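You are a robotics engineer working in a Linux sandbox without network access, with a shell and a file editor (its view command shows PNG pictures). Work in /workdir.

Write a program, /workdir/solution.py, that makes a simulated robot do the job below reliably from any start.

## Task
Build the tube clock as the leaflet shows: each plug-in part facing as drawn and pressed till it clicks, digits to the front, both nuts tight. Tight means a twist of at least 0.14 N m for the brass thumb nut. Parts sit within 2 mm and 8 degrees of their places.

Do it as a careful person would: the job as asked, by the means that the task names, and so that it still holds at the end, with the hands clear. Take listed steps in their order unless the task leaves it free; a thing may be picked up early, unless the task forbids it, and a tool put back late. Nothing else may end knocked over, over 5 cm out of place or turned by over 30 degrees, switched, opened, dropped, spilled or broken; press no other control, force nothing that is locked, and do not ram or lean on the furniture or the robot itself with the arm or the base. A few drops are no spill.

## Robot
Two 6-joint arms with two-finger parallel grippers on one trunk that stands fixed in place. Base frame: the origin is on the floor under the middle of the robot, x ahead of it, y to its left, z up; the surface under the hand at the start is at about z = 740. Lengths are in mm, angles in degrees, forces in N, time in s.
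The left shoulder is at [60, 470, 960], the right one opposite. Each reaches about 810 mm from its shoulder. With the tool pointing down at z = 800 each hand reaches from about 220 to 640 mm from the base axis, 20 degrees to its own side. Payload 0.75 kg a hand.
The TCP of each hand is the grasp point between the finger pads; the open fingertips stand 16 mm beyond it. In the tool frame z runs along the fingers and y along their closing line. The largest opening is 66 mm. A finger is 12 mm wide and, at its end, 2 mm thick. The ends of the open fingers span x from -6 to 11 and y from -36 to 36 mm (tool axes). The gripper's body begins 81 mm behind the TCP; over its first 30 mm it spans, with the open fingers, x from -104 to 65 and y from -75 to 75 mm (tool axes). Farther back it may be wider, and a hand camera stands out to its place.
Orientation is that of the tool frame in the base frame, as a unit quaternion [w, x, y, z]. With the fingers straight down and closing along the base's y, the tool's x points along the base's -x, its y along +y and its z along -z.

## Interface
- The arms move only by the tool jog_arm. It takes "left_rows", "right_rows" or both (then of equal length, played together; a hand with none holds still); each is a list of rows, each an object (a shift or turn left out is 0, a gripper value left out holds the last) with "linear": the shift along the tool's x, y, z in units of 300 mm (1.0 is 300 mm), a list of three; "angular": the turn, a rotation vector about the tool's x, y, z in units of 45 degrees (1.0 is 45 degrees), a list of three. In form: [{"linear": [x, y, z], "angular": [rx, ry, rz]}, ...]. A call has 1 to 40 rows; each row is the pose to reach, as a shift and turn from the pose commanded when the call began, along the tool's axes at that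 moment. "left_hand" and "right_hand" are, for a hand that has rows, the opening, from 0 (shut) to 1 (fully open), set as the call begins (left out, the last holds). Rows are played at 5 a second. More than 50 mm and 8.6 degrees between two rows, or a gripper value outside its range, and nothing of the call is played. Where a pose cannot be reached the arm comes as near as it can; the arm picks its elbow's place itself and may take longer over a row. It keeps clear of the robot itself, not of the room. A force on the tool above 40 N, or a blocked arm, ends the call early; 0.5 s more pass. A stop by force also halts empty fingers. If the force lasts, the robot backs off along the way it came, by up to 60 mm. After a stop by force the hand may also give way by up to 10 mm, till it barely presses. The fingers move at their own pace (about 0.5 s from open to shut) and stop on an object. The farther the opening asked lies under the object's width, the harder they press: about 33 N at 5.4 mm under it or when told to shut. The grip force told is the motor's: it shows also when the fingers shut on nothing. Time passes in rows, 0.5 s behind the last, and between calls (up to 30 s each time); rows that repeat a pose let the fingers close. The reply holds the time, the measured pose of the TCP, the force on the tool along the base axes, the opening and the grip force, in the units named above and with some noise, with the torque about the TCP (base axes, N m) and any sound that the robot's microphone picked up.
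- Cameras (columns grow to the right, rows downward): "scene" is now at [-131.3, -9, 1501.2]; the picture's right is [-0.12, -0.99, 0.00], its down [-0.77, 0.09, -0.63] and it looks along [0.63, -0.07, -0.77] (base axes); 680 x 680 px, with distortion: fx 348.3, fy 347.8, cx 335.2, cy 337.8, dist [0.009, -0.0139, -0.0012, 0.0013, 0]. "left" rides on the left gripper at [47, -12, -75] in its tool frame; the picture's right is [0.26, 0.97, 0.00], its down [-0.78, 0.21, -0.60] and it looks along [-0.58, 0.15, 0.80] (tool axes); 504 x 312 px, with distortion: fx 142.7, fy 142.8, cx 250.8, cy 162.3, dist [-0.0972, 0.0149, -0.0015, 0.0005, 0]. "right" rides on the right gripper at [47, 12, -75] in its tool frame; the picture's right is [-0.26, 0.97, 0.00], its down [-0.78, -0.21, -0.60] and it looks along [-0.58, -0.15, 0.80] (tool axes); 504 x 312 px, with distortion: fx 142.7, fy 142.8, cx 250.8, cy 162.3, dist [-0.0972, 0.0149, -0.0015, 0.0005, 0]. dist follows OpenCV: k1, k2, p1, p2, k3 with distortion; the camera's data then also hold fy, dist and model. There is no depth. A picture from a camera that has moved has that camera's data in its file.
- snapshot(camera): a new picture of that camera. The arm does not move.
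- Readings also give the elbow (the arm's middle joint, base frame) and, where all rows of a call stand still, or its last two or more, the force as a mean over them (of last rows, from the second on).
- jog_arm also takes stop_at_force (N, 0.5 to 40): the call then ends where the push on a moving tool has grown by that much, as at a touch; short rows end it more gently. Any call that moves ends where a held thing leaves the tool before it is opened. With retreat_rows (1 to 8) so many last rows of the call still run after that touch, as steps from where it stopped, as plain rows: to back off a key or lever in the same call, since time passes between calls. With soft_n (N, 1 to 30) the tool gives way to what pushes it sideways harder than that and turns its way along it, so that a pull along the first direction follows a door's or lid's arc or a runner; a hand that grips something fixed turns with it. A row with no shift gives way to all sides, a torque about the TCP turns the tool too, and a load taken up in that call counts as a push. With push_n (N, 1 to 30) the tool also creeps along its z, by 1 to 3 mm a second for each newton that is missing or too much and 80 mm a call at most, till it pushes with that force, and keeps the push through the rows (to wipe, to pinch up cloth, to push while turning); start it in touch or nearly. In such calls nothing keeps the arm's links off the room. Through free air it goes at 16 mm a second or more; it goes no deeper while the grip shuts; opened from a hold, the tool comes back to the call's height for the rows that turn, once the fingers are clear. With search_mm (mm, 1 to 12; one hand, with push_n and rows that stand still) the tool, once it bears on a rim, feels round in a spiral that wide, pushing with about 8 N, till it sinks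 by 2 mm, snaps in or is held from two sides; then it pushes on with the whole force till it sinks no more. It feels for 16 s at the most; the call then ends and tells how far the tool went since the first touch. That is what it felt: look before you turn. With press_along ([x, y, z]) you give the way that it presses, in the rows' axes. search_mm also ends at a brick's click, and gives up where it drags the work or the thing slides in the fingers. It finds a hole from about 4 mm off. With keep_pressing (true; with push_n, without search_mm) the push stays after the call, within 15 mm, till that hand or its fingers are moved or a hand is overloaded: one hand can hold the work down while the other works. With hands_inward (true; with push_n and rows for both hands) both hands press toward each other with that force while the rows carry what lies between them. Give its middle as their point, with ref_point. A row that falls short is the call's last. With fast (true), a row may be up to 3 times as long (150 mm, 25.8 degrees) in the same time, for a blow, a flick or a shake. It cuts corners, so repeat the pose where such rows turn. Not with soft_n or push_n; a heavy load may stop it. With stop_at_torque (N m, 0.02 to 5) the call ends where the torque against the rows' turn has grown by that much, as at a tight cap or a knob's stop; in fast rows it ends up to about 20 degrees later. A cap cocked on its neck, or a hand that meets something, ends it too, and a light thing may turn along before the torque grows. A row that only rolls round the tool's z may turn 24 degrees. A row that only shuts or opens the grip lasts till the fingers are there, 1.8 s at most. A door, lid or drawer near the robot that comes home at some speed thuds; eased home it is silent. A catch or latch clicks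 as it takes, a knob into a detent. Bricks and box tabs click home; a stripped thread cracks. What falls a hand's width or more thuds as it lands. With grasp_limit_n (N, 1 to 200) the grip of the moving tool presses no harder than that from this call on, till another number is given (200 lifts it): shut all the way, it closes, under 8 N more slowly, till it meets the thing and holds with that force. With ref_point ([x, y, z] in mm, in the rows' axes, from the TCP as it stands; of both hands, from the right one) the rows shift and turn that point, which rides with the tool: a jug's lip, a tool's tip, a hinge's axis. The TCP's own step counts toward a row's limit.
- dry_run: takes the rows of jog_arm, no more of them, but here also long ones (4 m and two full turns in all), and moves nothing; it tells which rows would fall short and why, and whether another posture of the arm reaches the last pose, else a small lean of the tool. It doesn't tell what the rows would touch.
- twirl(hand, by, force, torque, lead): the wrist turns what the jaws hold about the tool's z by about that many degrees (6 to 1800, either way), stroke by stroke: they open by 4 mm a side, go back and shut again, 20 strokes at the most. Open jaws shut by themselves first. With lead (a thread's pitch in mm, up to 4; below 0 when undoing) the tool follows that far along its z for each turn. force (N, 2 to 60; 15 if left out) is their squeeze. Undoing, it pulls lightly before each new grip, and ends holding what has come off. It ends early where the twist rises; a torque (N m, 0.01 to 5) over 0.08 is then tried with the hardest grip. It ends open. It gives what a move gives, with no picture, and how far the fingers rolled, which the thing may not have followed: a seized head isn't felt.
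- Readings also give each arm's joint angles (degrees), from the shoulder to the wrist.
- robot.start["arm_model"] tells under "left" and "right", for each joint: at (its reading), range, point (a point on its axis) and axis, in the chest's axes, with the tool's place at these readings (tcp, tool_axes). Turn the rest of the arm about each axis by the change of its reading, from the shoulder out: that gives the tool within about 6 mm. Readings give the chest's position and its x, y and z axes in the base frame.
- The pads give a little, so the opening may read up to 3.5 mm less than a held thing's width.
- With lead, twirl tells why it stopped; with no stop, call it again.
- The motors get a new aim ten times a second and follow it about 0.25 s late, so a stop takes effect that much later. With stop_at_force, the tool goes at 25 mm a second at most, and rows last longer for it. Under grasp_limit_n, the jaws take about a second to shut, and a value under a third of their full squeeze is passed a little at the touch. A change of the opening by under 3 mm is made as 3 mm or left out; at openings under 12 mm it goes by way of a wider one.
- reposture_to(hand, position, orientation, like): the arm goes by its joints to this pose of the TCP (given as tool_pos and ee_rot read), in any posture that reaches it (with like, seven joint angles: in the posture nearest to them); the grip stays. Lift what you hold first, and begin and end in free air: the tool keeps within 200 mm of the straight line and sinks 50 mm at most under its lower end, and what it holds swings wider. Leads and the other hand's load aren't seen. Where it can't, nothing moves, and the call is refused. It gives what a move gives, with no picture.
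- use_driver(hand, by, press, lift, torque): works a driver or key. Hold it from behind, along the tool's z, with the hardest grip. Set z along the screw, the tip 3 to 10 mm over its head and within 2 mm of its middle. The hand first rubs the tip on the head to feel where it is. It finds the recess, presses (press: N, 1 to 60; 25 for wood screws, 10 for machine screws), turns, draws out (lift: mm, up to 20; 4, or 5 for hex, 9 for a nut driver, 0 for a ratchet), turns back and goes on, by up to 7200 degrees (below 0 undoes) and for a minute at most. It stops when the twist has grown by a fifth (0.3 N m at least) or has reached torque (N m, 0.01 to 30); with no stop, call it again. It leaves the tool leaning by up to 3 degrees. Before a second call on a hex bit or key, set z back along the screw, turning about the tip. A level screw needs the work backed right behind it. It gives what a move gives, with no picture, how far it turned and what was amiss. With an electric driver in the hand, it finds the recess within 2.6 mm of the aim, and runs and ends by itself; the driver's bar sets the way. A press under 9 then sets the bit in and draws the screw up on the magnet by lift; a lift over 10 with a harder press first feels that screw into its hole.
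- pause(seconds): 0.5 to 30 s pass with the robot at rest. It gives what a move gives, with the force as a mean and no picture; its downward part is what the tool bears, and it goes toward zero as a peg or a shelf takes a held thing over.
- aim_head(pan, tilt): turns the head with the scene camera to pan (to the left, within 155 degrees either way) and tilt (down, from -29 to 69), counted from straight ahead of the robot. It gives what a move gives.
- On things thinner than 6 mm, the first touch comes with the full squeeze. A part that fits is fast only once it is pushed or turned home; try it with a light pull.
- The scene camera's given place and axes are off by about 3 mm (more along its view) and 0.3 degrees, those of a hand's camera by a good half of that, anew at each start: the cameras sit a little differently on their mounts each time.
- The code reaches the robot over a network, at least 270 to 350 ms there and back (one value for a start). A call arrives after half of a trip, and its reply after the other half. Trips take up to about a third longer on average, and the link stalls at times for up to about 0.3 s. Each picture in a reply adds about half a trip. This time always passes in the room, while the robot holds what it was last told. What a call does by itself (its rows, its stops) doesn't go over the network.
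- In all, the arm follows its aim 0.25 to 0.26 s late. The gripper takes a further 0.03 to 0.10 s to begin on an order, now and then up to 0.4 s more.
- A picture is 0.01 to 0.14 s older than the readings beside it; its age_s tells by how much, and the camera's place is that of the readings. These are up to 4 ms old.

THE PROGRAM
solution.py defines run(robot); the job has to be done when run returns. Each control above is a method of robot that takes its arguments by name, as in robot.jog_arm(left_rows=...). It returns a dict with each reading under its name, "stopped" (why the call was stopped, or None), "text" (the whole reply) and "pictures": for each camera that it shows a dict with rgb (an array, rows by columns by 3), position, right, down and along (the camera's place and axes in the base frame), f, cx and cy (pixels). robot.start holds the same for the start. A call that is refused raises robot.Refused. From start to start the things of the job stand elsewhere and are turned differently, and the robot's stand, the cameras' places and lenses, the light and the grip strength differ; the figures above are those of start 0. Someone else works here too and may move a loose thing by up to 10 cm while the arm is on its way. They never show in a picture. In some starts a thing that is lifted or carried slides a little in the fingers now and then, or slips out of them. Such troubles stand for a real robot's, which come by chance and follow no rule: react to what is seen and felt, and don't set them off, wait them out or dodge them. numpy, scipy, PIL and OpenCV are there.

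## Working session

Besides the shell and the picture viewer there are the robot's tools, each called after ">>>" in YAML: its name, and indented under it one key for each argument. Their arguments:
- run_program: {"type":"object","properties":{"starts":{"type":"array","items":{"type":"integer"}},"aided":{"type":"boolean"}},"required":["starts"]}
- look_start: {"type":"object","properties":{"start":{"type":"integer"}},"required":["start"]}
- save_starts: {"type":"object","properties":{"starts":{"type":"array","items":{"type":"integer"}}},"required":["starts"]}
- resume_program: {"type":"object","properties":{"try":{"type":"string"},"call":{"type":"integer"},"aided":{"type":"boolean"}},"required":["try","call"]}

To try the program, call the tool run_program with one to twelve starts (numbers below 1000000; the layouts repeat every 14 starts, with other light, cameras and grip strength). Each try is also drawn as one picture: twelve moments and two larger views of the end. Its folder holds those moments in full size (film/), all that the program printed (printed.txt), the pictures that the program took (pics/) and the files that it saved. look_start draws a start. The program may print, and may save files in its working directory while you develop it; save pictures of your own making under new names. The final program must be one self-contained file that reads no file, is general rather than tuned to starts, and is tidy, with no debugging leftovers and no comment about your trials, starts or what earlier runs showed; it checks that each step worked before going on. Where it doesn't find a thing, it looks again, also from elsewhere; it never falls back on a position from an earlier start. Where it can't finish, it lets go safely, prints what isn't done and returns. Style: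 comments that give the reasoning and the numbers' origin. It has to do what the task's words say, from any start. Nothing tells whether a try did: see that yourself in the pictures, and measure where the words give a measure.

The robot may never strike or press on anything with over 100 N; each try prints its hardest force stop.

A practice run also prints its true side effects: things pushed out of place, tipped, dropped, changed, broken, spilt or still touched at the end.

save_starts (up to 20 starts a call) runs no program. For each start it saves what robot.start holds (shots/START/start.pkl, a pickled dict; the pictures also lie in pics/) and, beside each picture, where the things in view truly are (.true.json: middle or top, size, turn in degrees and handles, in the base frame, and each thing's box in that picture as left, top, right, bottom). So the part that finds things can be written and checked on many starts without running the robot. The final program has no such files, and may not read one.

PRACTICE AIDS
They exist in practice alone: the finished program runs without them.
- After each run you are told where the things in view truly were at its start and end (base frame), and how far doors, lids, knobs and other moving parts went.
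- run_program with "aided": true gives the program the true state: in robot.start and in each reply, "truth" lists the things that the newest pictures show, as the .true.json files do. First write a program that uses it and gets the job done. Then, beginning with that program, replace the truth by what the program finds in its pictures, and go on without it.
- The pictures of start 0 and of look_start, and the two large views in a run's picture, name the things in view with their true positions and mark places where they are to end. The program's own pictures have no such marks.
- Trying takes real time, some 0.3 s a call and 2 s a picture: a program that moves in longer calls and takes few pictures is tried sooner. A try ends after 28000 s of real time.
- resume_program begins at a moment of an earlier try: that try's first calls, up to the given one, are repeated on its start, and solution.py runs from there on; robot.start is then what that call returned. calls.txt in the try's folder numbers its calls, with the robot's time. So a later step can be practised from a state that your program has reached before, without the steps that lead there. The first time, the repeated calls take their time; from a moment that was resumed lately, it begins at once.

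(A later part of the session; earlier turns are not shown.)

```bash
cd /workdir; cut -c1-230 runs/032_start6/out.txt
```

```text
survey #0 base err [-3.1 -1.0 0.0] -0.0 plat err [-3.6 -1.0 0.0] 0.1|slee err [-3.6 -1.2 0.0]|slee err [-3.3 0.2 0.0]|nut err [-5.2 -2.4 -0.0]|buzz err [-3.8 0.9 0.0]|red  err [-1.4 -2.1 0.0] 4.0|nut err [-3.9 -1.1 0.0]|chip err [
learn left 7 blur 0.65 mount [47.0 -10.1 -77.2] off [0.7 -0.3 0.5 -2.3 -0.1 -4.7] stand [-0.4 0.7 0.0] err [-2.3 -2.4 0.0] -0.2
survey #8 base err [-2.2 -2.5 0.0] -0.1 plat err [-2.8 -2.4 0.0] 0.0|slee err [-2.8 -2.7 0.0]|slee err [-2.4 -1.3 0.0]|nut err [-4.4 -3.9 -0.0]|buzz err [-2.9 -0.5 0.0]|nut err [-3.0 -2.6 0.0]|red  err [-0.5 -3.6 0.0] 4.0|chip err
== place_base call 20
  plan chip [348.3 19.7] 72.0 left lean -0 roll -0 w 36 to [415.0 75.0] leeway 15.95 16.51
   loose #9 chip 0.84 1.0 moved [1.3 -1.2 4.3] err [-3.4 -2.5 0.0] -0.7
   loose #10 chip 0.77 1.0 moved [0.4 0.2 0.3] err [-3.0 -2.2 0.0] -0.4
  took chip open 35.2 grip 31.4 hold [3.4 0.0 17.4] call 32
  plan base [510.8 66.5] -96.11 left lean -0 roll -0 w 19 to [300.0 -20.0] leeway 0.03 16.51
   base #11 0.94 0.97 moved [-0.2 0.1 -0.1 -0.2] err [-2.3 -2.3 -0.1] -0.3
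   loose #11 base 0.94 0.97 moved [-0.2 0.1 -0.2] err [-2.3 -2.3 0.0] -0.3
   base #12 0.87 0.93 moved [0.2 -0.2 0.1 0.0] err [-2.1 -2.5 -0.1] -0.3
   loose #12 base 0.87 0.93 moved [0.2 -0.2 0.0] err [-2.1 -2.5 0.0] -0.3
  took base open 17.2 grip 30.6 hold [3.9 14.0 37.2] call 51
   held #13 0.85 moved [0.3 0.0 -0.0 -0.2 0.0 -0.1] err [-2.1 -1.6 0.0] -0.3 tilt 2
survey #14 base err [-2.8 -1.9 0.0] 0.3 plat err [-2.7 -2.3 0.0] 0.1|slee err [-2.8 -2.7 0.0]|slee err [-2.4 -1.3 0.0]|nut err [-0.7 -4.1 0.0]|red  err [-0.5 -3.6 0.0] 4.0|nut err [-3.0 -2.6 0.0]|buzz err [-2.9 -0.5 0.0]|blue err 
learn left 10 blur 0.65 mount [46.9 -10.1 -77.2] off [0.7 -0.3 0.5 -2.3 -0.1 -4.7] stand [-0.4 0.8 0.0] err [-2.7 -2.5 0.0] 0.3
learn right 7 blur 0.55 mount [50.0 12.6 -77.6] off [-0.4 0.0 0.3 1.2 -0.3 -0.8] stand [-0.4 -3.2 0.0] err [-2.2 -0.8 0.0] 0.2
survey #25 base err [-2.2 -0.8 0.0] 0.3 plat err [-2.2 -1.3 0.0] 0.1|slee err [-2.2 -1.6 0.0]|slee err [-1.9 -0.2 0.0]|red  err [0.1 -2.5 0.0] 4.0|buzz err [-2.4 0.5 0.0]|nut err [-0.1 -3.0 0.0]|nut err [-2.4 -1.5 0.0]|blue err [0
== chip call 88
  plan chip [415.0 74.7] 54.0 left lean 5 roll -0 w 16 to [318.6 38.2] leeway 16.39 26.01
   loose #26 chip 0.92 1.0 moved [0.6 2.1 5.6] err [-2.4 -0.2 0.0] -0.4
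   loose #27 chip 0.88 1.0 moved [-0.1 -0.1 0.4] err [-2.5 -0.3 0.0] 0.0
  took chip open 14.4 grip 31.1 hold [4.5 0.0 21.9] call 101
   held #28 0.88 moved [-0.8 0.4 -0.5 -0.1 0.5 0.1] err [-1.2 -1.2 -1.8] 0.3
   base #28 0.9 0.66 moved [-0.3 0.2 0.0 -0.1] err [-2.5 -0.7 0.0] 0.2
   held #29 0.85 moved [-0.4 -0.5 0.1 0.3 -0.7 -0.2] err [-2.0 -1.8 -2.2] 0.4
   base #29 0.87 0.68 moved [-0.1 0.2 -0.1 0.0] err [-2.6 -0.5 -0.1] 0.2
  lined [1.0 1.0 3.2 0.3 -0.3 0.0]
   press 8.0 F [-0.6 0.0 7.6] moved [-0.6 0.7 -2.0] z 16.7
   press 15.0 F [-0.4 -0.4 16.1] moved [0.0 0.0 -0.2] z 16.4
   held #30 0.91 moved [0.0 0.3 0.4 -0.1 -0.1 0.1] err [-2.0 -1.3 -2.3] 0.5
   base #30 0.84 0.68 moved [-0.2 0.4 0.1 0.0] err [-2.9 -0.1 0.0] 0.3
   base #31 0.87 0.67 moved [0.2 0.1 0.0 0.1] err [-2.6 0.0 0.1] 0.4
   press 8.0 F [0.8 -1.8 10.9] moved [0.1 -0.0 -0.3] None
   HEARD snap 128
   press 15.0 F [0.7 -0.6 16.2] moved [-0.0 -0.0 -1.1] None
   base #32 0.92 0.59 moved [-0.2 -0.0 0.2 0.0] err [-2.8 -0.0 0.2] 0.4
  mounted #32 chip 0.85 [-0.6 0.2 -0.6 0.1 0.5 -0.3] true err [-2.2 0.1 0.1] 0.4
>> chip: in place call 131 cpu 90
== red module call 131
  plan red module [514.1 -93.5] 120.0 right lean -0 roll -0 w 18 to [318.2 -13.9] leeway 2.31 19.9
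   loose #33 red module 0.96 1.0 moved [-2.4 1.8 -3.9] err [-2.4 -0.7 0.0] 0.1
   loose #34 red module 0.9 1.0 moved [0.0 -0.0 0.1] err [-2.4 -0.7 0.0] 0.2
>> Trying again: the red module is no longer in the hand. call 142 cpu 91
== recover call 142 last shot #34 last score 0.9
 line 1880, in build  line 1787, in mount  line 1600, in fetch  line 1486, in take  line 1453, in check_hold
survey #35 base err [-2.4 -0.5 0.0] 0.3 plat err [-2.1 -1.2 0.0] 0.2|slee err [-2.2 -1.6 0.0]|slee err [-1.9 -0.2 0.0]|buzz err [-2.4 0.5 0.0]|nut err [-0.1 -3.0 0.0]|red  err [-0.2 -0.9 -0.5] 4.0|nut err [-2.4 -1.5 0.0]|blue err 
== red module call 151
  plan red module [513.8 -90.9] 120.0 right lean -0 roll -0 w 18 to [318.7 -14.4] leeway 1.66 19.94
   loose #36 red module 0.95 1.0 moved [-2.3 0.0 -4.0] err [-2.4 -0.9 -0.5] 0.0
   loose #37 red module 0.87 0.99 moved [0.5 -0.2 -0.3] err [-2.0 -1.1 -0.5] -0.3
>> Trying again: the red module is no longer in the hand. call 162 cpu 100
== recover call 162 last shot #37 last score 0.87
 line 1880, in build  line 1787, in mount  line 1600, in fetch  line 1486, in take  line 1453, in check_hold
survey #38 base err [-2.3 -0.5 0.0] 0.3 plat err [-2.2 -1.4 0.0] 0.2|slee err [-2.2 -1.6 0.0]|slee err [-1.9 -0.2 0.0]|buzz err [-2.4 0.5 0.0]|red  err [-2.7 -0.9 -0.5] 4.0|nut err [-3.8 -2.8 -0.0]|nut err [-2.4 -1.5 0.0]|blue err
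== red module call 171
  plan red module [510.3 -90.9] 120.0 right lean -0 roll -0 w 18 to [318.7 -14.4] leeway 2.78 19.94
   loose #39 red module 0.96 1.0 moved [1.3 0.0 -4.3] err [-1.4 -0.9 -0.5] -0.3
   loose #40 red module 0.92 1.0 moved [-0.1 0.1 0.3] err [-1.5 -0.8 -0.5] 0.0
  took red module open 16.8 grip 31.1 hold [4.3 0.0 21.7] call 182
   held #41 0.85 moved [-0.3 -0.0 -0.0 0.1 0.7 -0.0] err [-1.3 -1.5 1.0] 0.1 tilt 1
   base #41 0.89 0.76 moved [-0.1 0.4 0.1 -0.1] err [-2.4 -0.1 0.1] 0.2
   held #42 0.89 moved [-0.1 0.1 0.0 -0.0 -0.0 0.0] err [-2.0 -0.8 0.5] 0.1 tilt 1
   base #42 0.87 0.77 moved [0.0 -0.0 -0.1 0.0] err [-2.4 -0.1 -0.1] 0.2
  lined [-0.1 0.2 3.5 0.1 0.1 -0.0]
   press 8.0 F [-1.6 -2.8 10.2] moved [-0.0 -0.3 -0.2] z 21.6
   press 15.0 F [1.5 1.5 19.0] moved [0.0 0.0 -0.1] z 21.5
   held #43 0.92 moved [-0.3 -0.1 -0.1 -0.0 -0.3 0.0] err [-2.0 -1.1 0.5] 0.1 tilt 1
   base #43 0.84 0.76 moved [0.0 0.1 0.2 -0.0] err [-2.4 -0.1 0.2] 0.2
   held #44 0.88 moved [0.0 -0.0 0.2 0.0 0.2 0.0] err [-1.2 -0.6 0.4] 0.0 tilt 1
   base #44 0.86 0.77 moved [0.1 -0.2 -0.1 0.0] err [-2.3 -0.3 0.0] 0.2
   held #45 0.88 moved [0.0 -0.0 -0.1 0.0 0.0 -0.0] err [-2.1 -1.1 0.4] 0.3
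   base #45 0.87 0.76 moved [-0.0 -0.1 0.0 -0.0] err [-2.4 -0.3 0.1] 0.2
  lined [-0.4 0.2 2.9 0.2 0.2 0.0]
   call 201 None  [5.5, -5.5, -2.3]
  felt, F [-1.1 2.6 7.0]
   HEARD snap 203
   press 8.0 F [-2.2 1.8 14.7] moved [-0.2 -0.1 -1.2] z 18.0
   base #46 0.9 0.77 moved [8.6 1.3 0.1 0.4] err [-1.8 0.0 0.2] -0.4
  mounted #46 red module 0.8 [-0.0 0.3 0.2 0.1 0.1 0.3] true err [-1.8 -0.8 0.2] -0.4
>> red module: in place call 208 cpu 113
== blue module call 208
  plan blue module [438.3 -76.2] -90.0 right lean -0 roll -0 w 18 to [327.7 -54.8] leeway 13.44 25.31
   loose #47 blue module 0.92 1.0 moved [-2.4 0.7 -12.3] err [-2.1 -1.5 -0.5] 0.7
  plan blue module [435.9 -75.5] -102.31 right lean -0 roll -0 w 18 to [327.7 -54.8] leeway 13.66 25.31
   loose #48 blue module 0.94 1.0 moved [0.0 -0.0 -0.8] err [-2.1 -1.5 -0.5] -0.1
   loose #49 blue module 0.96 1.0 moved [-0.1 0.1 0.4] err [-2.2 -1.4 -0.5] 0.3
>> Trying again: the blue module is no longer in the hand. call 224 cpu 115
== recover call 224 last shot #49 last score 0.96
 line 1880, in build  line 1787, in mount  line 1600, in fetch  line 1489, in take  line 1453, in check_hold
survey #50 base err [-1.9 -0.3 0.0] -0.2 plat err [-2.1 -1.3 0.0] 0.2|slee err [-2.2 -1.6 0.0]|slee err [-1.9 -0.2 0.0]|nut err [-3.8 -2.8 -0.0]|buzz err [-2.4 0.5 0.0]|nut err [-2.4 -1.5 0.0]|blue err [-1.1 0.7 -0.5] 14.0 rack 
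== blue module call 233
  plan blue module [431.9 -76.3] -90.0 right lean -0 roll -0 w 18 to [327.7 -55.1] leeway 14.45 25.34
   loose #51 blue module 0.93 1.0 moved [-0.9 -1.2 -14.9] err [-2.1 -0.5 -0.5] -0.9
  plan blue module [430.9 -77.5] -104.92 right lean -0 roll -0 w 18 to [327.7 -55.1] leeway 14.74 25.34
   loose #52 blue module 0.96 1.0 moved [0.1 0.0 -0.1] err [-2.0 -0.5 -0.5] -1.0
   loose #53 blue module 0.97 1.0 moved [-0.1 0.1 0.6] err [-2.1 -0.5 -0.5] -0.4
>> Trying again: the blue module is no longer in the hand. call 246 cpu 122
== recover call 246 last shot #53 last score 0.97
 line 1880, in build  line 1787, in mount  line 1600, in fetch  line 1486, in take  line 1453, in check_hold
survey #54 base err [-1.9 -0.3 0.0] -0.2 plat err [-2.1 -1.3 0.0] 0.1|slee err [-2.2 -1.6 0.0]|slee err [-1.9 -0.2 0.0]|nut err [-0.1 -3.0 0.0]|buzz err [-2.4 0.5 0.0]|nut err [-2.4 -1.5 0.0]|blue err [-0.9 -1.9 -0.5] 14.0 rack 
== blue module call 255
  plan blue module [432.1 -78.9] -90.0 right lean -0 roll -0 w 18 to [327.7 -55.1] leeway 14.82 25.34
   loose #55 blue module 0.91 1.0 moved [-0.3 1.2 -15.0] err [-1.2 -0.6 -0.5] -1.0
  plan blue module [431.8 -77.6] -105.0 right lean -0 roll -0 w 18 to [327.7 -55.1] leeway 14.63 25.34
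   loose #56 blue module 0.96 1.0 moved [-0.1 -0.3 -0.3] err [-1.4 -0.9 -0.5] -1.3
   loose #57 blue module 0.96 1.0 moved [0.1 0.5 0.4] err [-1.3 -0.4 -0.5] -0.9
  took blue module open 16.0 grip 31.5 hold [3.7 0.0 23.4] call 271
>> Trying again: the blue module is no longer in the hand. call 273 cpu 129
== recover call 273 last shot #57 last score 0.96
 line 1722, in enter  line 1672, in line_up  line 1337, in go  line 1343, in fly  line 1453, in check_hold
survey #58 base err [-1.9 -0.3 0.0] -0.2 plat err [-2.1 -1.3 0.0] 0.2|slee err [-2.2 -1.6 0.0]|slee err [-1.9 -0.2 0.0]|nut err [-2.4 -1.5 0.0]|buzz err [-2.4 0.5 0.0]|nut err [-3.8 -2.8 -0.0]|blue err [452.1 179.4 -23.5] -100.0 t
== blue module call 282
  plan blue module [780.1 127.4] 150.0 none
  plan blue module [780.1 127.4] 150.0 none
>> Trying again: the blue module is out of reach. call 282 cpu 136
== recover call 282 last shot #58 last score 0.24
 line 1911, in finish  line 1880, in build  line 1787, in mount  line 1604, in fetch  line 1541, in shift
survey #59 base err [-1.9 -0.3 0.0] -0.3 plat err [-2.1 -1.3 0.0] 0.2|slee err [-2.2 -1.6 0.0]|slee err [-1.9 -0.2 0.0]|buzz err [-2.4 0.5 0.0]|nut err [-0.1 -3.0 0.0]|nut err [1.6 -1.7 0.0]|blue err [452.1 179.4 -23.5] -100.0 til
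== blue module call 291
  plan blue module [780.1 127.4] 150.0 none
  plan blue module [780.1 127.4] 150.0 none
>> Trying again: the blue module is out of reach. call 291 cpu 142
== recover call 291 last shot #59 last score -0.04
 line 1911, in finish  line 1880, in build  line 1787, in mount  line 1604, in fetch  line 1541, in shift
survey #60 base err [-1.9 -0.3 0.0] -0.2 plat err [-2.2 -1.3 0.0] 0.0|slee err [-2.2 -1.6 0.0]|slee err [-1.9 -0.2 0.0]|nut err [-0.1 -3.0 0.0]|buzz err [-2.4 0.5 0.0]|nut err [-2.4 -1.5 0.0]|blue err [452.1 179.4 -23.5] -100.0 ti
== blue module call 300
  plan blue module [780.1 127.4] 150.0 none
  plan blue module [780.1 127.4] 150.0 none
>> Trying again: the blue module is out of reach. call 300 cpu 147
>> The clock is not finished. call 300 cpu 147
```

```bash
cd /workdir; for s in 1 2 3 4 5 6; do echo "--- $s"; awk '/^learn/{print} /plan /{p=$0} /took/{t=$0; f=1} /held #/{if(f){print substr(p,3,48), "|", t, "|", $0; f=0}}' runs/032_start$s/out.txt | sed -e 's/took [a-z ]* open//; s/hold .*call/c/; s/moved \[[^]]*\]//; s/  */ /g' | cut -c1-200; done
```

```text
--- 1
learn right 7 blur 0.55 mount [48.4 13.9 -76.6] off [-0.4 0.0 0.0 1.4 0.7 -3.8] stand [-0.3 -1.1 0.0] err [-3.3 -1.3 0.0] 0.1
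plan base [422.7 -154.3] 174.14 right lean -0 ro | 17.2 grip 29.1 c 30 | held #11 0.88 err [-3.4 -1.3 0.5] -0.3 tilt 2
learn right 10 blur 0.55 mount [48.4 13.8 -76.6] off [-0.4 -0.0 0.0 1.4 0.7 -3.7] stand [-0.2 -1.0 0.0] err [-2.8 -1.5 0.0] -0.2
learn left 7 blur 0.45 mount [50.8 -12.1 -79.6] off [-1.0 -0.1 0.3 3.0 0.7 0.3] stand [0.1 -1.9 0.0] err [-3.1 -0.3 0.0] -0.2
plan chip [538.2 -265.7] 162.0 right lean 5 roll | 14.6 grip 29.4 c 92 | held #29 0.8 err [-3.7 0.6 -2.3] -0.2
plan red module [465.9 -125.5] 59.86 right lean | 17.2 grip 29.0 c 162 | held #39 0.7 err [-4.0 -0.4 -1.3] 0.2
plan blue module [514.7 -248.1] 47.33 right lean | 16.9 grip 28.8 c 238 | held #52 0.61 err [-3.2 -0.6 -0.9] -0.4 tilt 1
plan buzzer [457.0 -73.2] 0.0 right lean 5 roll | 10.7 grip 29.1 c 266 | held #57 0.9 err [-3.5 -0.7 -0.0]
plan sleeve [309.1 -240.4] 0.0 right lean -0 rol | 12.2 grip 29.3 c 290 | held #62 0.73 err [-3.6 -0.1 -0.6] tilt 1
plan sleeve [560.6 -165.6] 0.0 right lean 10 rol | 13.0 grip 28.8 c 317 | held #69 0.98 err [-3.7 -0.5 -1.3]
plan plate [620.8 42.6] -93.5 left lean 25 roll | 12.5 grip 28.9 c 352 | held #77 0.86 err [-3.7 0.5 -0.4] 0.7 tilt 2
plan nut [575.6 -234.9] 0.0 right lean 5 roll 0 | 19.2 grip 29.1 c 385 | held #86 0.77 err [-2.2 0.4 -1.0] tilt 2
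plan nut [647.9 -288.3] 0.0 right lean 20 roll - | 19.0 grip 29.1 c 473 | held #100 0.71 err [-2.1 1.1 -1.5] tilt 1
--- 2
learn left 7 blur 0.55 mount [48.7 -13.4 -78.1] off [0.1 0.2 -0.1 1.1 -0.2 0.9] stand [-0.2 0.4 0.0] err [3.6 4.4 0.0] 0.2
plan base [382.6 95.4] 174.24 left lean -0 roll | 17.2 grip 22.7 c 50 | held #13 0.83 err [2.6 3.8 0.2] 0.3 tilt 1
learn left 10 blur 0.55 mount [48.7 -13.4 -78.1] off [-0.0 0.2 -0.2 1.1 -0.2 0.8] stand [-0.4 0.9 0.0] err [4.2 3.5 0.0] -0.2
learn right 7 blur 0.55 mount [47.4 12.7 -74.5] off [-0.2 -0.2 0.4 0.5 -0.4 -1.4] stand [1.0 1.8 0.0] err [3.0 2.3 0.0] -0.2
plan chip [475.7 -173.2] 90.0 right lean -0 roll | 14.5 grip 23.3 c 110 | held #30 0.85 err [2.8 3.3 -0.4] -0.7 tilt 1
plan red module [544.3 -107.0] 20.0 right lean 1 | 17.0 grip 22.3 c 180 | held #43 0.74 err [2.3 1.7 -0.8] -0.2
plan blue module [342.6 170.8] -120.0 left lean | 17.0 grip 22.8 c 209 | held #48 0.71 err [2.4 2.7 -1.4] -0.2
plan buzzer [515.4 -249.0] -29.82 right lean -0 | 10.6 grip 23.2 c 262 | held #55 0.79 err [2.2 2.1 -0.5] tilt 1
plan sleeve [500.4 -91.5] 0.0 right lean 10 roll | 12.9 grip 22.7 c 304 | held #62 0.97 err [2.6 2.3 -0.5] tilt 1
plan sleeve [671.4 -218.5] 0.0 right lean 25 rol | 12.7 grip 23.4 c 334 | held #69 0.98 err [2.9 2.5 -0.6] tilt 2
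--- 3
learn left 7 blur 0.65 mount [47.5 -12.8 -76.0] off [-0.4 0.4 -0.1 3.1 0.2 -0.5] stand [0.9 -1.6 0.0] err [4.3 3.0 0.0] 0.4
plan base [346.3 36.9] -96.75 left lean -0 roll | 17.1 grip 28.8 c 31 | held #11 0.86 err [3.6 3.1 0.0] 0.2 tilt 1
learn left 10 blur 0.65 mount [47.5 -12.8 -75.9] off [-0.5 0.4 -0.1 3.1 0.3 -0.6] stand [1.0 -1.5 0.0] err [3.8 2.0 0.0] -0.1
learn right 7 blur 0.8 mount [48.5 12.4 -77.7] off [-0.6 -0.4 0.6 1.8 -0.7 -4.7] stand [1.3 -0.1 0.0] err [2.3 1.8 0.0] -0.3
plan chip [604.2 -467.6] -72.0 right lean -0 rol | 14.5 grip 28.7 c 78 | held #26 0.88 err [2.2 2.2 -0.1] -0.4 tilt 1
plan red module [519.9 -164.3] 80.0 right lean - | 17.2 grip 28.6 c 135 | held #36 0.92 err [2.8 1.7 0.1] 0.2 tilt 1
plan blue module [403.0 -184.4] -150.0 right lea | 17.2 grip 28.9 c 176 | held #44 0.76 err [2.0 2.2 -1.1] -0.1 tilt 1
--- 4
learn right 7 blur 0.45 mount [48.0 10.1 -76.7] off [0.6 0.3 -0.2 -2.0 -0.5 0.8] stand [-0.9 -0.1 0.0] err [0.4 -0.3 0.0] -0.4
plan base [343.3 -11.3] -47.56 right lean -0 rol | 17.0 grip 33.2 c 32 | held #11 0.84 err [0.3 -0.4 -0.1] -0.5 tilt 1
learn right 10 blur 0.45 mount [48.0 10.0 -76.7] off [0.6 0.3 -0.2 -2.0 -0.5 0.8] stand [-1.0 -0.0 0.0] err [0.8 -0.2 0.0] -0.0
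learn left 7 blur 0.55 mount [49.3 -12.2 -77.0] off [-0.9 0.5 0.2 4.4 0.9 -0.5] stand [0.7 -2.7 0.0] err [-0.1 1.5 0.0] 0.1
plan chip [471.3 -288.9] -162.0 right lean 5 rol | 12.5 grip 33.0 c 79 | held #26 0.65 err [-1.4 1.6 -0.7] -0.2 tilt 1
plan red module [627.7 -373.6] 0.0 right lean 10 | 16.8 grip 33.3 c 109 | held #31 0.73 err [0.2 2.1 0.5] -0.6 tilt 1
plan blue module [489.4 -165.0] 60.0 right lean | 17.1 grip 33.5 c 134 | held #36 0.62 err [-0.1 0.7 -0.8] -0.3
plan buzzer [334.7 -240.3] 0.0 right lean -0 rol | 10.6 grip 32.8 c 175 | held #43 0.88 err [0.1 1.2 -1.1]
plan sleeve [485.9 45.2] 0.0 left lean 15 roll 0 | 12.6 grip 32.6 c 201 | held #48 0.82 err [-1.6 2.5 0.7] tilt 1
plan sleeve [487.2 -125.9] 0.0 right lean -0 rol | 12.8 grip 32.8 c 234 | held #56 0.6 err [-0.0 1.2 -0.4]
plan plate [583.6 -95.5] -102.63 right lean 15 r | 12.6 grip 33.4 c 266 | held #64 0.62 err [0.2 1.1 3.0] 0.3 tilt 4
plan nut [557.9 -244.4] 0.0 right lean -0 roll - | 19.0 grip 33.0 c 289 | held #71 0.86 err [0.0 0.9 -0.2] tilt 1
plan nut [517.3 -324.1] -59.42 right lean 10 rol | 19.4 grip 33.5 c 420 | held #88 0.82 err [-0.3 2.0 0.3] tilt 1
--- 5
learn right 7 blur 1.0 mount [47.2 13.0 -73.2] off [-1.7 -0.1 -0.3 4.7 -0.0 -0.8] stand [1.6 -0.4 0.0] err [7.3 1.5 0.0] -0.4
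plan base [388.4 -21.5] -128.27 right lean -0 ro | 17.0 grip 32.6 c 32 | held #11 0.9 err [6.9 1.3 0.1] -0.5 tilt 1
learn right 10 blur 1.0 mount [47.2 13.0 -73.4] off [-1.7 -0.2 -0.2 4.7 0.0 -0.7] stand [1.6 -0.6 0.0] err [6.8 1.1 0.0] 0.0
learn left 6 blur 0.55 mount [43.9 -12.8 -73.3] off [-0.5 0.3 -0.1 1.5 -2.5 2.3] stand [-0.6 -0.2 0.0] err [7.4 1.1 0.0] -0.1
plan chip [614.1 -339.5] -72.0 right lean -0 rol | 14.4 grip 33.3 c 95 | held #29 0.79 err [7.0 2.9 -2.8] 0.2 tilt 1
plan red module [298.7 -180.3] -40.0 right lean | 17.2 grip 33.4 c 137 | held #36 0.92 err [6.2 1.0 -0.6] -0.4
plan blue module [431.1 -166.0] 150.0 right lean | 17.2 grip 33.4 c 162 | held #41 0.83 err [6.9 1.8 -1.9] 0.4 tilt 1
plan buzzer [423.6 -336.3] 0.0 right lean -0 rol | 10.7 grip 33.1 c 191 | held #46 0.94 err [7.1 1.5 -1.5]
plan sleeve [371.5 -165.3] 0.0 right lean -0 rol | 12.6 grip 32.4 c 220 | held #51 0.85 err [5.8 1.2 0.1] tilt 1
plan sleeve [610.2 -293.3] 0.0 right lean 10 rol | 12.1 grip 33.2 c 250 | held #59 0.97 err [8.6 2.6 -3.1] tilt 1
plan plate [600.7 -53.5] -124.58 right lean 15 r | 12.7 grip 33.2 c 284 | held #67 0.81 err [6.7 1.8 -0.5] -0.3 tilt 2
--- 6
learn left 7 blur 0.65 mount [47.0 -10.1 -77.2] off [0.7 -0.3 0.5 -2.3 -0.1 -4.7] stand [-0.4 0.7 0.0] err [-2.3 -2.4 0.0] -0.2
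plan base [510.8 66.5] -96.11 left lean -0 roll | 17.2 grip 30.6 c 51 | held #13 0.85 err [-2.1 -1.6 0.0] -0.3 tilt 2
learn left 10 blur 0.65 mount [46.9 -10.1 -77.2] off [0.7 -0.3 0.5 -2.3 -0.1 -4.7] stand [-0.4 0.8 0.0] err [-2.7 -2.5 0.0] 0.3
learn right 7 blur 0.55 mount [50.0 12.6 -77.6] off [-0.4 0.0 0.3 1.2 -0.3 -0.8] stand [-0.4 -3.2 0.0] err [-2.2 -0.8 0.0] 0.2
plan chip [415.0 74.7] 54.0 left lean 5 roll -0 | 14.4 grip 31.1 c 101 | held #28 0.88 err [-1.2 -1.2 -1.8] 0.3
plan red module [510.3 -90.9] 120.0 right lean - | 16.8 grip 31.1 c 182 | held #41 0.85 err [-1.3 -1.5 1.0] 0.1 tilt 1
```

```bash
cd /workdir; awk '/== plate/{f=1} f' runs/032_start1/out.txt | cut -c1-170 | head -190
```

```text
== plate call 335
  plan plate [618.8 42.4] -93.87 left lean 25 roll 5 w 14 to [294.8 -24.7] leeway 0.6 30.87
   loose #74 plate 0.85 0.86 moved [2.0 0.2 0.4] err [-3.2 -0.4 0.0] 0.5
  plan plate [620.8 42.6] -93.5 left lean 25 roll 11 w 14 to [294.8 -24.7] leeway 3.71 24.77
   loose #75 plate 0.84 0.76 moved [-0.1 -0.1 0.1] err [-3.3 -0.5 0.0] 0.6
   loose #76 plate 0.84 0.74 moved [-0.2 0.2 0.0] err [-3.5 -0.3 0.0] 0.6
  took plate open 12.5 grip 28.9 hold [-5.2 -28.3 27.8] call 352
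   held #77 0.86 moved [0.3 -1.7 -1.3 3.9 0.3 3.6] err [-3.7 0.5 -0.4] 0.7 tilt 2
   base #77 0.83 0.92 moved [0.3 -0.0 1.0 0.2] err [-2.9 0.3 -0.1] -0.4
   held #78 0.81 moved [0.1 0.1 -0.0 0.1 0.1 0.0] err [-3.3 0.0 -0.4] 0.7 tilt 1
   base #78 0.84 0.75 moved [-0.2 0.0 0.2 -0.1] err [-3.2 0.3 0.1] -0.5
  lined [-0.1 -0.5 2.5 -0.3 0.1 -0.2]
   held #79 0.86 moved [0.1 0.0 0.2 -0.3 0.3 0.1] err [-3.9 0.1 -0.5] 0.7 tilt 1
   base #79 0.83 0.67 moved [0.1 0.2 0.3 -0.1] err [-3.1 0.6 0.4] 0.4
  hole 45.02 [0.5 0.3 7.6 -0.4 0.3 0.3] err [-3.9 0.1 -0.5] 0.7 tilt 1
   held #80 0.86 moved [-0.4 0.0 -0.4 -0.1 -2.2 -0.0] err [-3.4 0.5 -0.1] 0.7 tilt 2
   base #80 0.83 0.61 moved [0.5 -0.6 0.2 -0.1] err [-3.6 0.0 0.6] 0.3
  hole 39.27 [0.5 0.4 1.8 2.4 0.2 0.4] err [-3.4 0.5 -0.1] 0.7 tilt 2
   call 365 stopped in row 3 (left hand): it sank and bears again, or is held from two sides; the comm  [0.8, -1.9, -5.8]
  felt, F [1.5 -2.7 0.1]
   held #81 0.73 moved [-2.7 -0.2 -1.0 -1.2 -6.5 -0.6] err [-2.7 0.1 -1.3] 0.1 tilt 14
   base #81 0.78 0.55 moved [1.1 -3.1 -0.1 0.4] err [-3.5 -0.1 0.6] -0.3
  hole 36.18 [0.8 1.1 -1.9 8.5 0.3 0.5] err [-2.7 0.1 -1.3] 0.1 tilt 14
   held #82 0.84 moved [0.3 0.2 -1.2 0.1 -4.9 0.9] err [-3.5 0.3 0.1] 0.5 tilt 5
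   base #82 0.79 0.47 moved [-0.4 0.9 0.1 -0.4] err [-3.0 0.8 0.7] 0.3
  hole 37.13 [-0.4 -0.4 -0.6 4.6 -0.2 0.3] err [-3.5 0.3 0.1] 0.5 tilt 5
   base #83 0.79 0.43 moved [0.0 -0.3 -0.5 -0.0] err [-2.9 0.5 0.2] 0.2
  mounted #83 plate 0.87 [-0.4 -0.7 -0.7 0.2 0.1 0.1] true err [-3.0 -0.5 0.2] 0.2
>> plate: in place call 374 cpu 139
== nut call 374
  plan nut [575.6 -234.9] 0.0 right lean 5 roll 0 w 21.0 to [297.1 -125.6] leeway 13.21 35.22
   loose #84 nut 0.96 1.0 moved [4.1 1.1 0.0] err [-2.3 0.2 -0.0]
   loose #85 nut 0.95 1.0 moved [0.2 -0.0 0.0] err [-2.1 0.2 -0.0]
  took nut open 19.2 grip 29.1 hold [4.9 -0.0 19.0] call 385
   held #86 0.77 moved [-2.3 -0.5 -0.2 -0.0 -0.6 0.0] err [-2.2 0.4 -1.0] tilt 2
   base #86 0.89 0.46 moved [-0.3 -0.5 -0.3 0.4] err [-3.3 -0.0 -0.1] 0.6
   held #87 0.72 moved [0.1 -0.1 -0.1 0.0 -0.1 -0.0] err [-2.4 0.1 -1.0] tilt 2
   base #87 0.87 0.31 moved [-0.1 0.2 -0.2 0.0] err [-3.4 0.2 -0.3] 0.7
  lined [0.4 0.0 2.9 -0.0 -0.1 -0.2]
   held #88 0.76 moved [0.4 0.3 -0.2 -0.0 0.2 0.0] err [-2.3 -0.0 -1.2] tilt 1
   base #88 0.77 0.3 moved [0.1 -0.2 -0.2 0.0] err [-3.3 -0.0 -0.5] 0.7
  hole 48.37 [0.9 -1.7 8.4 0.1 -0.1 0.1] err [-2.3 -0.0 -1.2] tilt 1
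   call 394 None  [-2.3, -4.3, -3.8]
  felt, F [-1.4 -3.6 -1.0]
   held #89 0.75 moved [-0.4 -0.2 0.1 0.0 -0.0 -0.0] err [-2.3 0.6 -1.9]
   base #89 0.71 0.33 moved [-0.7 -1.5 0.5 -4.1] err [-4.0 -0.5 -0.0] 0.6
  hole 43.18 [-2.1 1.0 3.2 0.5 -0.2 3.9] err [-2.3 0.6 -1.9]
   held #90 0.76 moved [-0.1 0.1 0.0 0.0 -0.1 -0.0] err [-1.6 1.3 -1.5]
   base #90 0.71 0.33 moved [-1.7 2.5 -0.4 -1.5] err [-3.7 0.0 -0.4] 0.0
  hole 42.92 [-2.2 0.9 2.9 -0.0 0.5 2.5] err [-1.6 1.3 -1.5]
   base #91 0.84 0.58 moved [-2.4 2.7 -0.1 -2.1] err [-3.1 -0.3 -0.4] -0.0
  mounted #91 nut 0.64 [0.4 0.1 0.1 0.4 -0.8 0.0] true err [-2.6 -1.7 -0.1]
>> nut: in place call 403 cpu 156
   base #92 0.73 0.99 moved [-0.2 0.3 -0.7 -0.2] err [-3.2 0.1 -1.1] -0.2
  twist 152.92 open 19.0 T 0.02 [(784.0, 133.0), (740.0, 168.0)]
   base #93 0.72 0.98 moved [-0.9 -1.8 0.5 -0.9] err [-3.1 -0.8 -0.6] -0.1
  twist 153.49 open 19.0 T 0.01 [(783.0, -166.0), (740.0, 168.0)]
   base #94 0.71 0.97 moved [-3.1 -1.1 -0.9 -1.8] err [-3.3 -0.8 -1.5] 0.1
  twist 153.03 open 19.0 T 0.0 [(782.0, -105.0), (740.0, 168.0)]
   base #95 0.71 0.97 moved [-3.2 -2.4 0.1 -2.4] err [-3.4 -1.2 -1.4] 0.7
  twist 153.22 open 19.0 T 0.05 [(782.0, -44.0), (740.0, 168.0)]
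>> Trying again: the base is not where it was. call 451 cpu 168
== recover call 451 last shot #96 last score 0.45
 line 1880, in build  line 1798, in mount  line 1835, in run_down  line 1817, in grip_nut  line 1401, in see_base
survey #97 base err [-2.8 0.3 0.0] -0.2 nut err [-7.1 -1.3 0.0] rack 
== nut call 461
  plan nut [647.9 -288.3] 0.0 right lean 20 roll -0 w 21.0 to [312.0 61.7] leeway 12.17 22.43
   loose #98 nut 0.94 1.0 moved [5.6 1.2 0.0] err [-1.5 -0.0 0.0]
   loose #99 nut 0.94 1.0 moved [-0.1 -0.1 -0.0] err [-1.6 -0.1 0.0]
  took nut open 19.0 grip 29.1 hold [9.6 0.0 21.9] call 473
   held #100 0.71 moved [0.2 -0.5 0.3 -0.0 -0.7 -0.0] err [-2.1 1.1 -1.5] tilt 1
   base #100 0.85 1.0 moved [-0.2 0.4 -1.2 -0.2] err [-3.0 0.7 -1.2] -0.3
   held #101 0.73 moved [0.1 0.0 -0.1 0.0 0.1 -0.1] err [-2.0 1.0 -1.6] tilt 1
   base #101 0.84 0.98 moved [-0.3 -0.5 -0.2 -0.0] err [-3.3 0.2 -1.3] -0.4
  lined [0.0 1.1 3.0 0.2 0.0 -0.3]
   held #102 0.8 moved [0.1 0.0 -0.0 -0.0 0.0 0.0] err [-2.3 0.9 -1.3]
   base #102 0.77 0.97 moved [0.1 0.3 0.2 0.1] err [-3.3 0.5 -1.1] -0.3
  hole 47.31 [-0.1 0.1 7.3 0.0 0.1 -0.0] err [-2.3 0.9 -1.3]
   call 485 stopped in row 3 (right hand): it sank and bears again, or is held from two sides; the com  [-1.3, -3.4, -4.1]
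  felt, F [1.3 2.4 -2.5]
   held #103 0.88 moved [0.4 -0.0 -0.1 -0.0 -0.1 0.1] err [-1.8 0.7 -1.7]
   base #103 0.8 0.96 moved [0.8 -4.1 -0.0 -2.1] err [-3.4 0.4 -1.2] -0.4
  hole 43.46 [-0.8 1.2 3.5 0.4 1.6 1.6] err [-1.8 0.7 -1.7]
   held #104 0.77 moved [-0.0 0.0 0.0 -0.0 -0.0 0.0] err [-1.7 1.1 -2.0] tilt 1
   base #104 0.77 0.96 moved [1.3 -2.5 1.2 -1.4] err [-3.2 -0.1 -0.9] 0.2 tilt 1
  hole 44.22 [-0.4 0.9 4.2 0.1 -0.2 0.7] err [-1.7 1.1 -2.0] tilt 1
   base #105 0.89 0.95 moved [2.0 -1.2 -0.6 -1.1] err [-4.1 0.7 -0.5] 0.1
  mounted #105 nut 0.85 [-0.1 0.8 -0.6 0.2 0.4 0.0] true err [-3.9 1.1 -0.3]
>> nut: in place call 494 cpu 177
   base #106 0.78 0.99 moved [0.5 -0.2 0.0 -0.5] err [-3.7 0.6 -0.5] -0.4
  twist 148.97 open 19.2 T -0.02 [(782.0, -46.0), (784.0, -78.0)]
   base #107 0.71 0.98 moved [0.5 0.4 0.1 -0.0] err [-3.1 -0.0 -0.4] -0.4
  twist 149.49 open 19.2 T 0.02 [(782.0, -47.0), (783.0, -16.0)]
   base #108 0.72 0.98 moved [1.4 -0.2 -0.6 -0.8] err [-2.8 -0.3 -1.0] -0.2
  twist 149.62 open 19.0 T 0.01 [(782.0, -47.0), (782.0, 45.0)]
   base #109 0.69 0.98 moved [1.0 0.8 0.1 -0.5] err [-2.8 0.5 -0.9] 0.3
  twist 149.77 open 19.0 T 0.01 [(782.0, -48.0), (782.0, 106.0)]
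   base #110 0.67 0.98 moved [0.8 -0.1 0.0 -0.6] err [-3.0 0.4 -0.9] -0.3
  twist 149.67 open 19.0 T -0.01 [(782.0, -48.0), (781.0, 166.0)]
   base #111 0.68 0.98 moved [0.9 0.2 -0.1 -0.6] err [-3.1 0.6 -1.0] 0.2
  twist 149.58 open 19.0 T -0.01 [(782.0, -49.0), (780.0, -132.0)]
   base #112 0.68 0.97 moved [0.5 -0.1 0.3 -0.2] err [-2.7 0.5 -0.7] -0.0
  twist 149.88 open 19.0 T 0.0 [(782.0, -49.0), (780.0, -72.0)]
   base #113 0.69 0.97 moved [1.0 0.6 0.0 -0.1] err [-2.7 0.2 -0.7] -0.2
   call 575 stopped in row 12 (left hand): the torque grew by the amount asked; the commanded pose is  
  twist -66.93 open 19.0 T -0.1 [(782.0, -49.0), (779.0, -155.0)]
== tighten call 578
   base #114 0.66 0.92 moved [-0.7 0.5 0.3 0.3] err [-3.4 0.7 -0.4] 0.2
   base #115 0.83 0.96 moved [0.1 -0.7 -0.2 0.0] err [-3.4 -0.0 -0.6] 0.2
   T 0.02 spin 93.14 lag 0.4 F [-0.7 0.6 -0.6] other T 0.05 [0.1 0.2 -0.1]
   T 0.07 spin 97.83 lag 0.72 F [1.1 1.4 0.1] other T 0.07 [0.6 -0.2 0.4]
   T 0.05 spin 102.83 lag 0.71 F [0.3 0.6 0.6] other T 0.01 [-0.1 0.2 0.4]
   T 0.07 spin 108.03 lag 0.51 F [-0.9 -1.3 0.5] other T 0.03 [0.2 0.5 0.3]
   T 0.0 spin 112.99 lag 0.55 F [0.0 0.9 1.6] other T 0.03 [0.4 -0.3 0.1]
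   T 0.04 spin 117.82 lag 0.73 F [0.0 -0.7 0.0] other T 0.01 [0.2 -0.9 0.1]
   T 0.01 spin 122.64 lag 0.9 F [-1.4 -1.2 -0.1] other T 0.03 [0.3 1.4 -0.1]
   T 0.05 spin 127.82 lag 0.73 F [-1.1 -2.1 0.9] other T 0.02 [-0.3 0.4 -0.3]
   T 0.01 spin 132.93 lag 0.61 F [-0.4 -1.2 0.7] other T 0.01 [0.4 0.3 -0.2]
   T 0.02 spin 138.01 lag 0.54 F [-1.5 -1.0 0.5] other T 0.03 [1.0 0.9 -0.4]
   T 0.06 spin 142.76 lag 0.79 F [-1.0 -1.2 0.3] other T 0.01 [0.4 1.1 0.5]
   T 0.03 spin 147.81 lag 0.74 F [-1.0 -1.5 0.3] other T 0.04 [0.6 1.1 -0.1]
   T 0.02 spin 152.72 lag 0.82 F [-0.3 -0.4 -0.3] other T 0.04 [0.7 0.3 -0.4]
   T 0.05 spin 157.8 lag 0.75 F [-0.6 -1.5 -0.8] other T 0.02 [0.3 0.4 0.0]
   T 0.03 spin 162.91 lag 0.64 F [-1.3 -1.6 0.5] other T 0.07 [0.7 0.6 1.0]
   T 0.03 spin 167.81 lag 0.73 F [-1.4 -0.8 -0.6] other T 0.05 [-0.3 0.5 -0.7]
>> Trying again: the nut slips in the fingers. call 617 cpu 189
== recover call 617 last shot #115 last score 0.83
 line 2031, in run  line 2035, in main  line 1911, in finish  line 1885, in build  line 1871, in tighten
survey #116 base err [-3.3 -0.6 0.0] 0.3  rack 
== tighten call 626
   base #117 0.7 0.91 moved [0.3 0.8 -0.3 0.0] err [-3.0 0.2 -0.3] 0.3
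   base #118 0.84 0.96 moved [0.5 -0.8 0.2 -0.3] err [-2.6 0.3 -0.1] -0.1
   T 0.07 spin 93.02 lag 0.71 F [0.4 0.8 -0.3] other T 0.02 [-0.8 -0.4 0.9]
   T -0.02 spin 98.39 lag 0.34 F [-1.2 -2.4 0.2] other T 0.03 [1.0 0.1 0.1]
   T 0.03 spin 102.78 lag 0.96 F [-1.2 -0.6 0.3] other T 0.03 [0.3 0.0 0.3]
   T 0.03 spin 107.91 lag 0.83 F [-0.9 0.6 -0.4] other T 0.01 [-0.6 1.2 -0.6]
   T 0.03 spin 112.92 lag 0.82 F [0.1 0.4 -0.2] other T -0.02 [0.0 0.2 -0.6]
   T 0.04 spin 117.87 lag 0.87 F [-0.5 -0.1 0.4] other T -0.01 [-0.7 1.0 0.1]
   T 0.01 spin 122.83 lag 0.91 F [0.0 0.2 0.2] other T 0.0 [0.1 0.0 1.1]
   T 0.02 spin 128.22 lag 0.51 F [-1.0 0.7 0.5] other T 0.03 [0.8 0.8 0.4]
   T 0.01 spin 133.3 lag 0.44 F [0.8 0.5 0.4] other T 0.01 [0.9 1.0 -0.7]
   T 0.0 spin 138.12 lag 0.62 F [1.0 0.5 -0.5] other T 0.02 [0.3 0.2 -0.1]
   T 0.02 spin 143.02 lag 0.72 F [-1.6 -2.1 0.6] other T 0.02 [0.2 1.0 0.8]
   T 0.06 spin 148.11 lag 0.62 F [-1.7 -1.3 -0.3] other T 0.02 [-0.2 1.2 0.7]
   T 0.03 spin 153.03 lag 0.71 F [-0.9 -1.3 -0.2] other T 0.02 [0.4 0.1 0.3]
   T 0.01 spin 158.22 lag 0.51 F [-1.3 -1.7 -0.5] other T 0.04 [-0.7 1.5 0.0]
   T 0.0 spin 163.41 lag 0.33 F [-0.4 -1.6 -0.1] other T 0.05 [0.3 -0.3 0.4]
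   T 0.02 spin 168.03 lag 0.71 F [-0.7 -1.5 -1.0] other T 0.01 [1.2 0.1 0.5]
>> Trying again: the nut slips in the fingers. call 663 cpu 191
== recover call 663 last shot #118 last score 0.84
 line 2031, in run  line 2035, in main  line 1911, in finish  line 1885, in build  line 1871, in tighten
survey #119 base err [-3.4 -0.4 0.0] 0.0  rack 
== tighten call 672
   base #120 0.71 0.91 moved [0.2 0.9 -0.5 -0.0] err [-3.2 0.5 -0.5] -0.0
   base #121 0.85 0.96 moved [0.4 -0.9 0.0 -0.3] err [-2.8 -0.4 -0.5] -0.3
   T 0.01 spin 93.2 lag 0.61 F [-0.5 -0.6 0.6] other T 0.03 [0.2 -0.4 -0.5]
   T 0.03 spin 98.14 lag 0.67 F [0.6 -0.7 -0.1] other T -0.03 [-1.0 0.2 0.6]
   T 0.01 spin 102.93 lag 0.88 F [0.9 0.1 1.4] other T 0.0 [-0.2 0.2 0.7]
   T 0.05 spin 107.96 lag 0.85 F [-0.5 -0.8 0.6] other T 0.02 [-0.4 0.8 -0.4]
   T -0.03 spin 113.04 lag 0.77 F [0.6 -0.1 1.1] other T 0.0 [-0.5 0.6 0.2]
   T 0.04 spin 118.01 lag 0.8 F [-1.1 0.2 0.5] other T -0.03 [0.6 1.9 -0.5]
   T 0.04 spin 123.12 lag 0.69 F [0.1 0.4 0.6] other T 0.04 [0.7 1.1 0.3]
   T 0.05 spin 128.05 lag 0.76 F [-0.5 -2.0 0.6] other T -0.03 [-0.6 0.3 -0.1]
   T 0.06 spin 133.11 lag 0.7 F [-0.1 -0.1 -0.1] other T -0.02 [-0.7 1.5 0.7]
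   T 0.0 spin 138.02 lag 0.79 F [-1.1 -3.2 0.0] other T 0.06 [-0.8 1.2 0.1]
   T 0.03 spin 142.69 lag 1.12 F [0.0 0.7 0.2] other T 0.02 [1.0 1.3 -0.5]
   T 0.01 spin 147.8 lag 1.01 F [-1.7 -2.5 -0.5] other T 0.01 [0.6 0.9 0.3]
   T 0.04 spin 152.84 lag 0.97 F [-1.4 -0.1 -0.6] other T -0.02 [0.8 0.7 -0.4]
   T 0.03 spin 157.92 lag 0.89 F [-1.1 -1.6 0.5] other T 0.03 [0.5 0.5 -0.3]
   T 0.08 spin 162.71 lag 1.1 F [-0.7 -1.3 0.2] other T 0.03 [-0.1 1.0 0.3]
   T 0.04 spin 167.7 lag 1.11 F [-1.0 -1.2 0.3] other T 0.0 [-0.5 1.1 0.6]
>> Trying again: the nut slips in the fingers. call 710 cpu 194
== recover call 710 last shot #121 last score 0.85
 line 2031, in run  line 2035, in main  line 1911, in finish  line 1885, in build  line 1871, in tighten
survey #122 base err [-3.4 0.0 0.0] -0.3  rack 
== tighten call 719
   base #123 0.66 0.92 moved [-0.1 0.1 -0.9 0.1] err [-3.5 0.1 -0.9] -0.2
   base #124 0.83 0.96 moved [0.9 -0.5 0.7 -0.5] err [-2.5 -0.4 -0.2] 0.3
   T 0.0 spin 93.42 lag 0.31 F [-1.2 -0.6 0.2] other T 0.03 [-0.4 -0.1 -0.6]
   T 0.03 spin 98.22 lag 0.51 F [0.6 0.8 0.4] other T 0.04 [-0.3 1.2 0.0]
   T 0.07 spin 103.14 lag 0.59 F [0.0 -0.3 -0.4] other T 0.04 [-1.1 1.0 -0.6]
   T 0.05 spin 108.02 lag 0.71 F [-0.3 -1.1 -0.3] other T 0.01 [0.5 1.0 0.0]
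   T 0.03 spin 112.88 lag 0.84 F [0.3 -0.6 -0.1] other T 0.02 [-0.6 0.2 0.1]
   T 0.06 spin 117.94 lag 0.78 F [-0.3 -0.1 0.0] other T 0.05 [-0.7 0.5 0.3]
   T 0.05 spin 123.13 lag 0.6 F [-1.5 -1.7 0.3] other T 0.06 [-0.2 0.6 0.4]
   T 0.01 spin 128.05 lag 0.68 F [-1.1 -2.8 -0.4] other T 0.07 [-0.2 0.8 -0.5]
   T 0.04 spin 133.31 lag 0.42 F [-0.6 -1.3 -0.3] other T 0.01 [0.6 1.7 -0.6]
   T 0.04 spin 138.02 lag 0.7 F [0.4 0.7 0.1] other T 0.06 [-0.1 0.6 0.6]
   T 0.04 spin 143.04 lag 0.68 F [-0.7 -0.7 0.9] other T 0.02 [1.5 0.6 -0.1]
   T 0.03 spin 147.94 lag 0.79 F [-1.1 -0.5 -0.2] other T 0.0 [-0.7 1.1 0.0]
```

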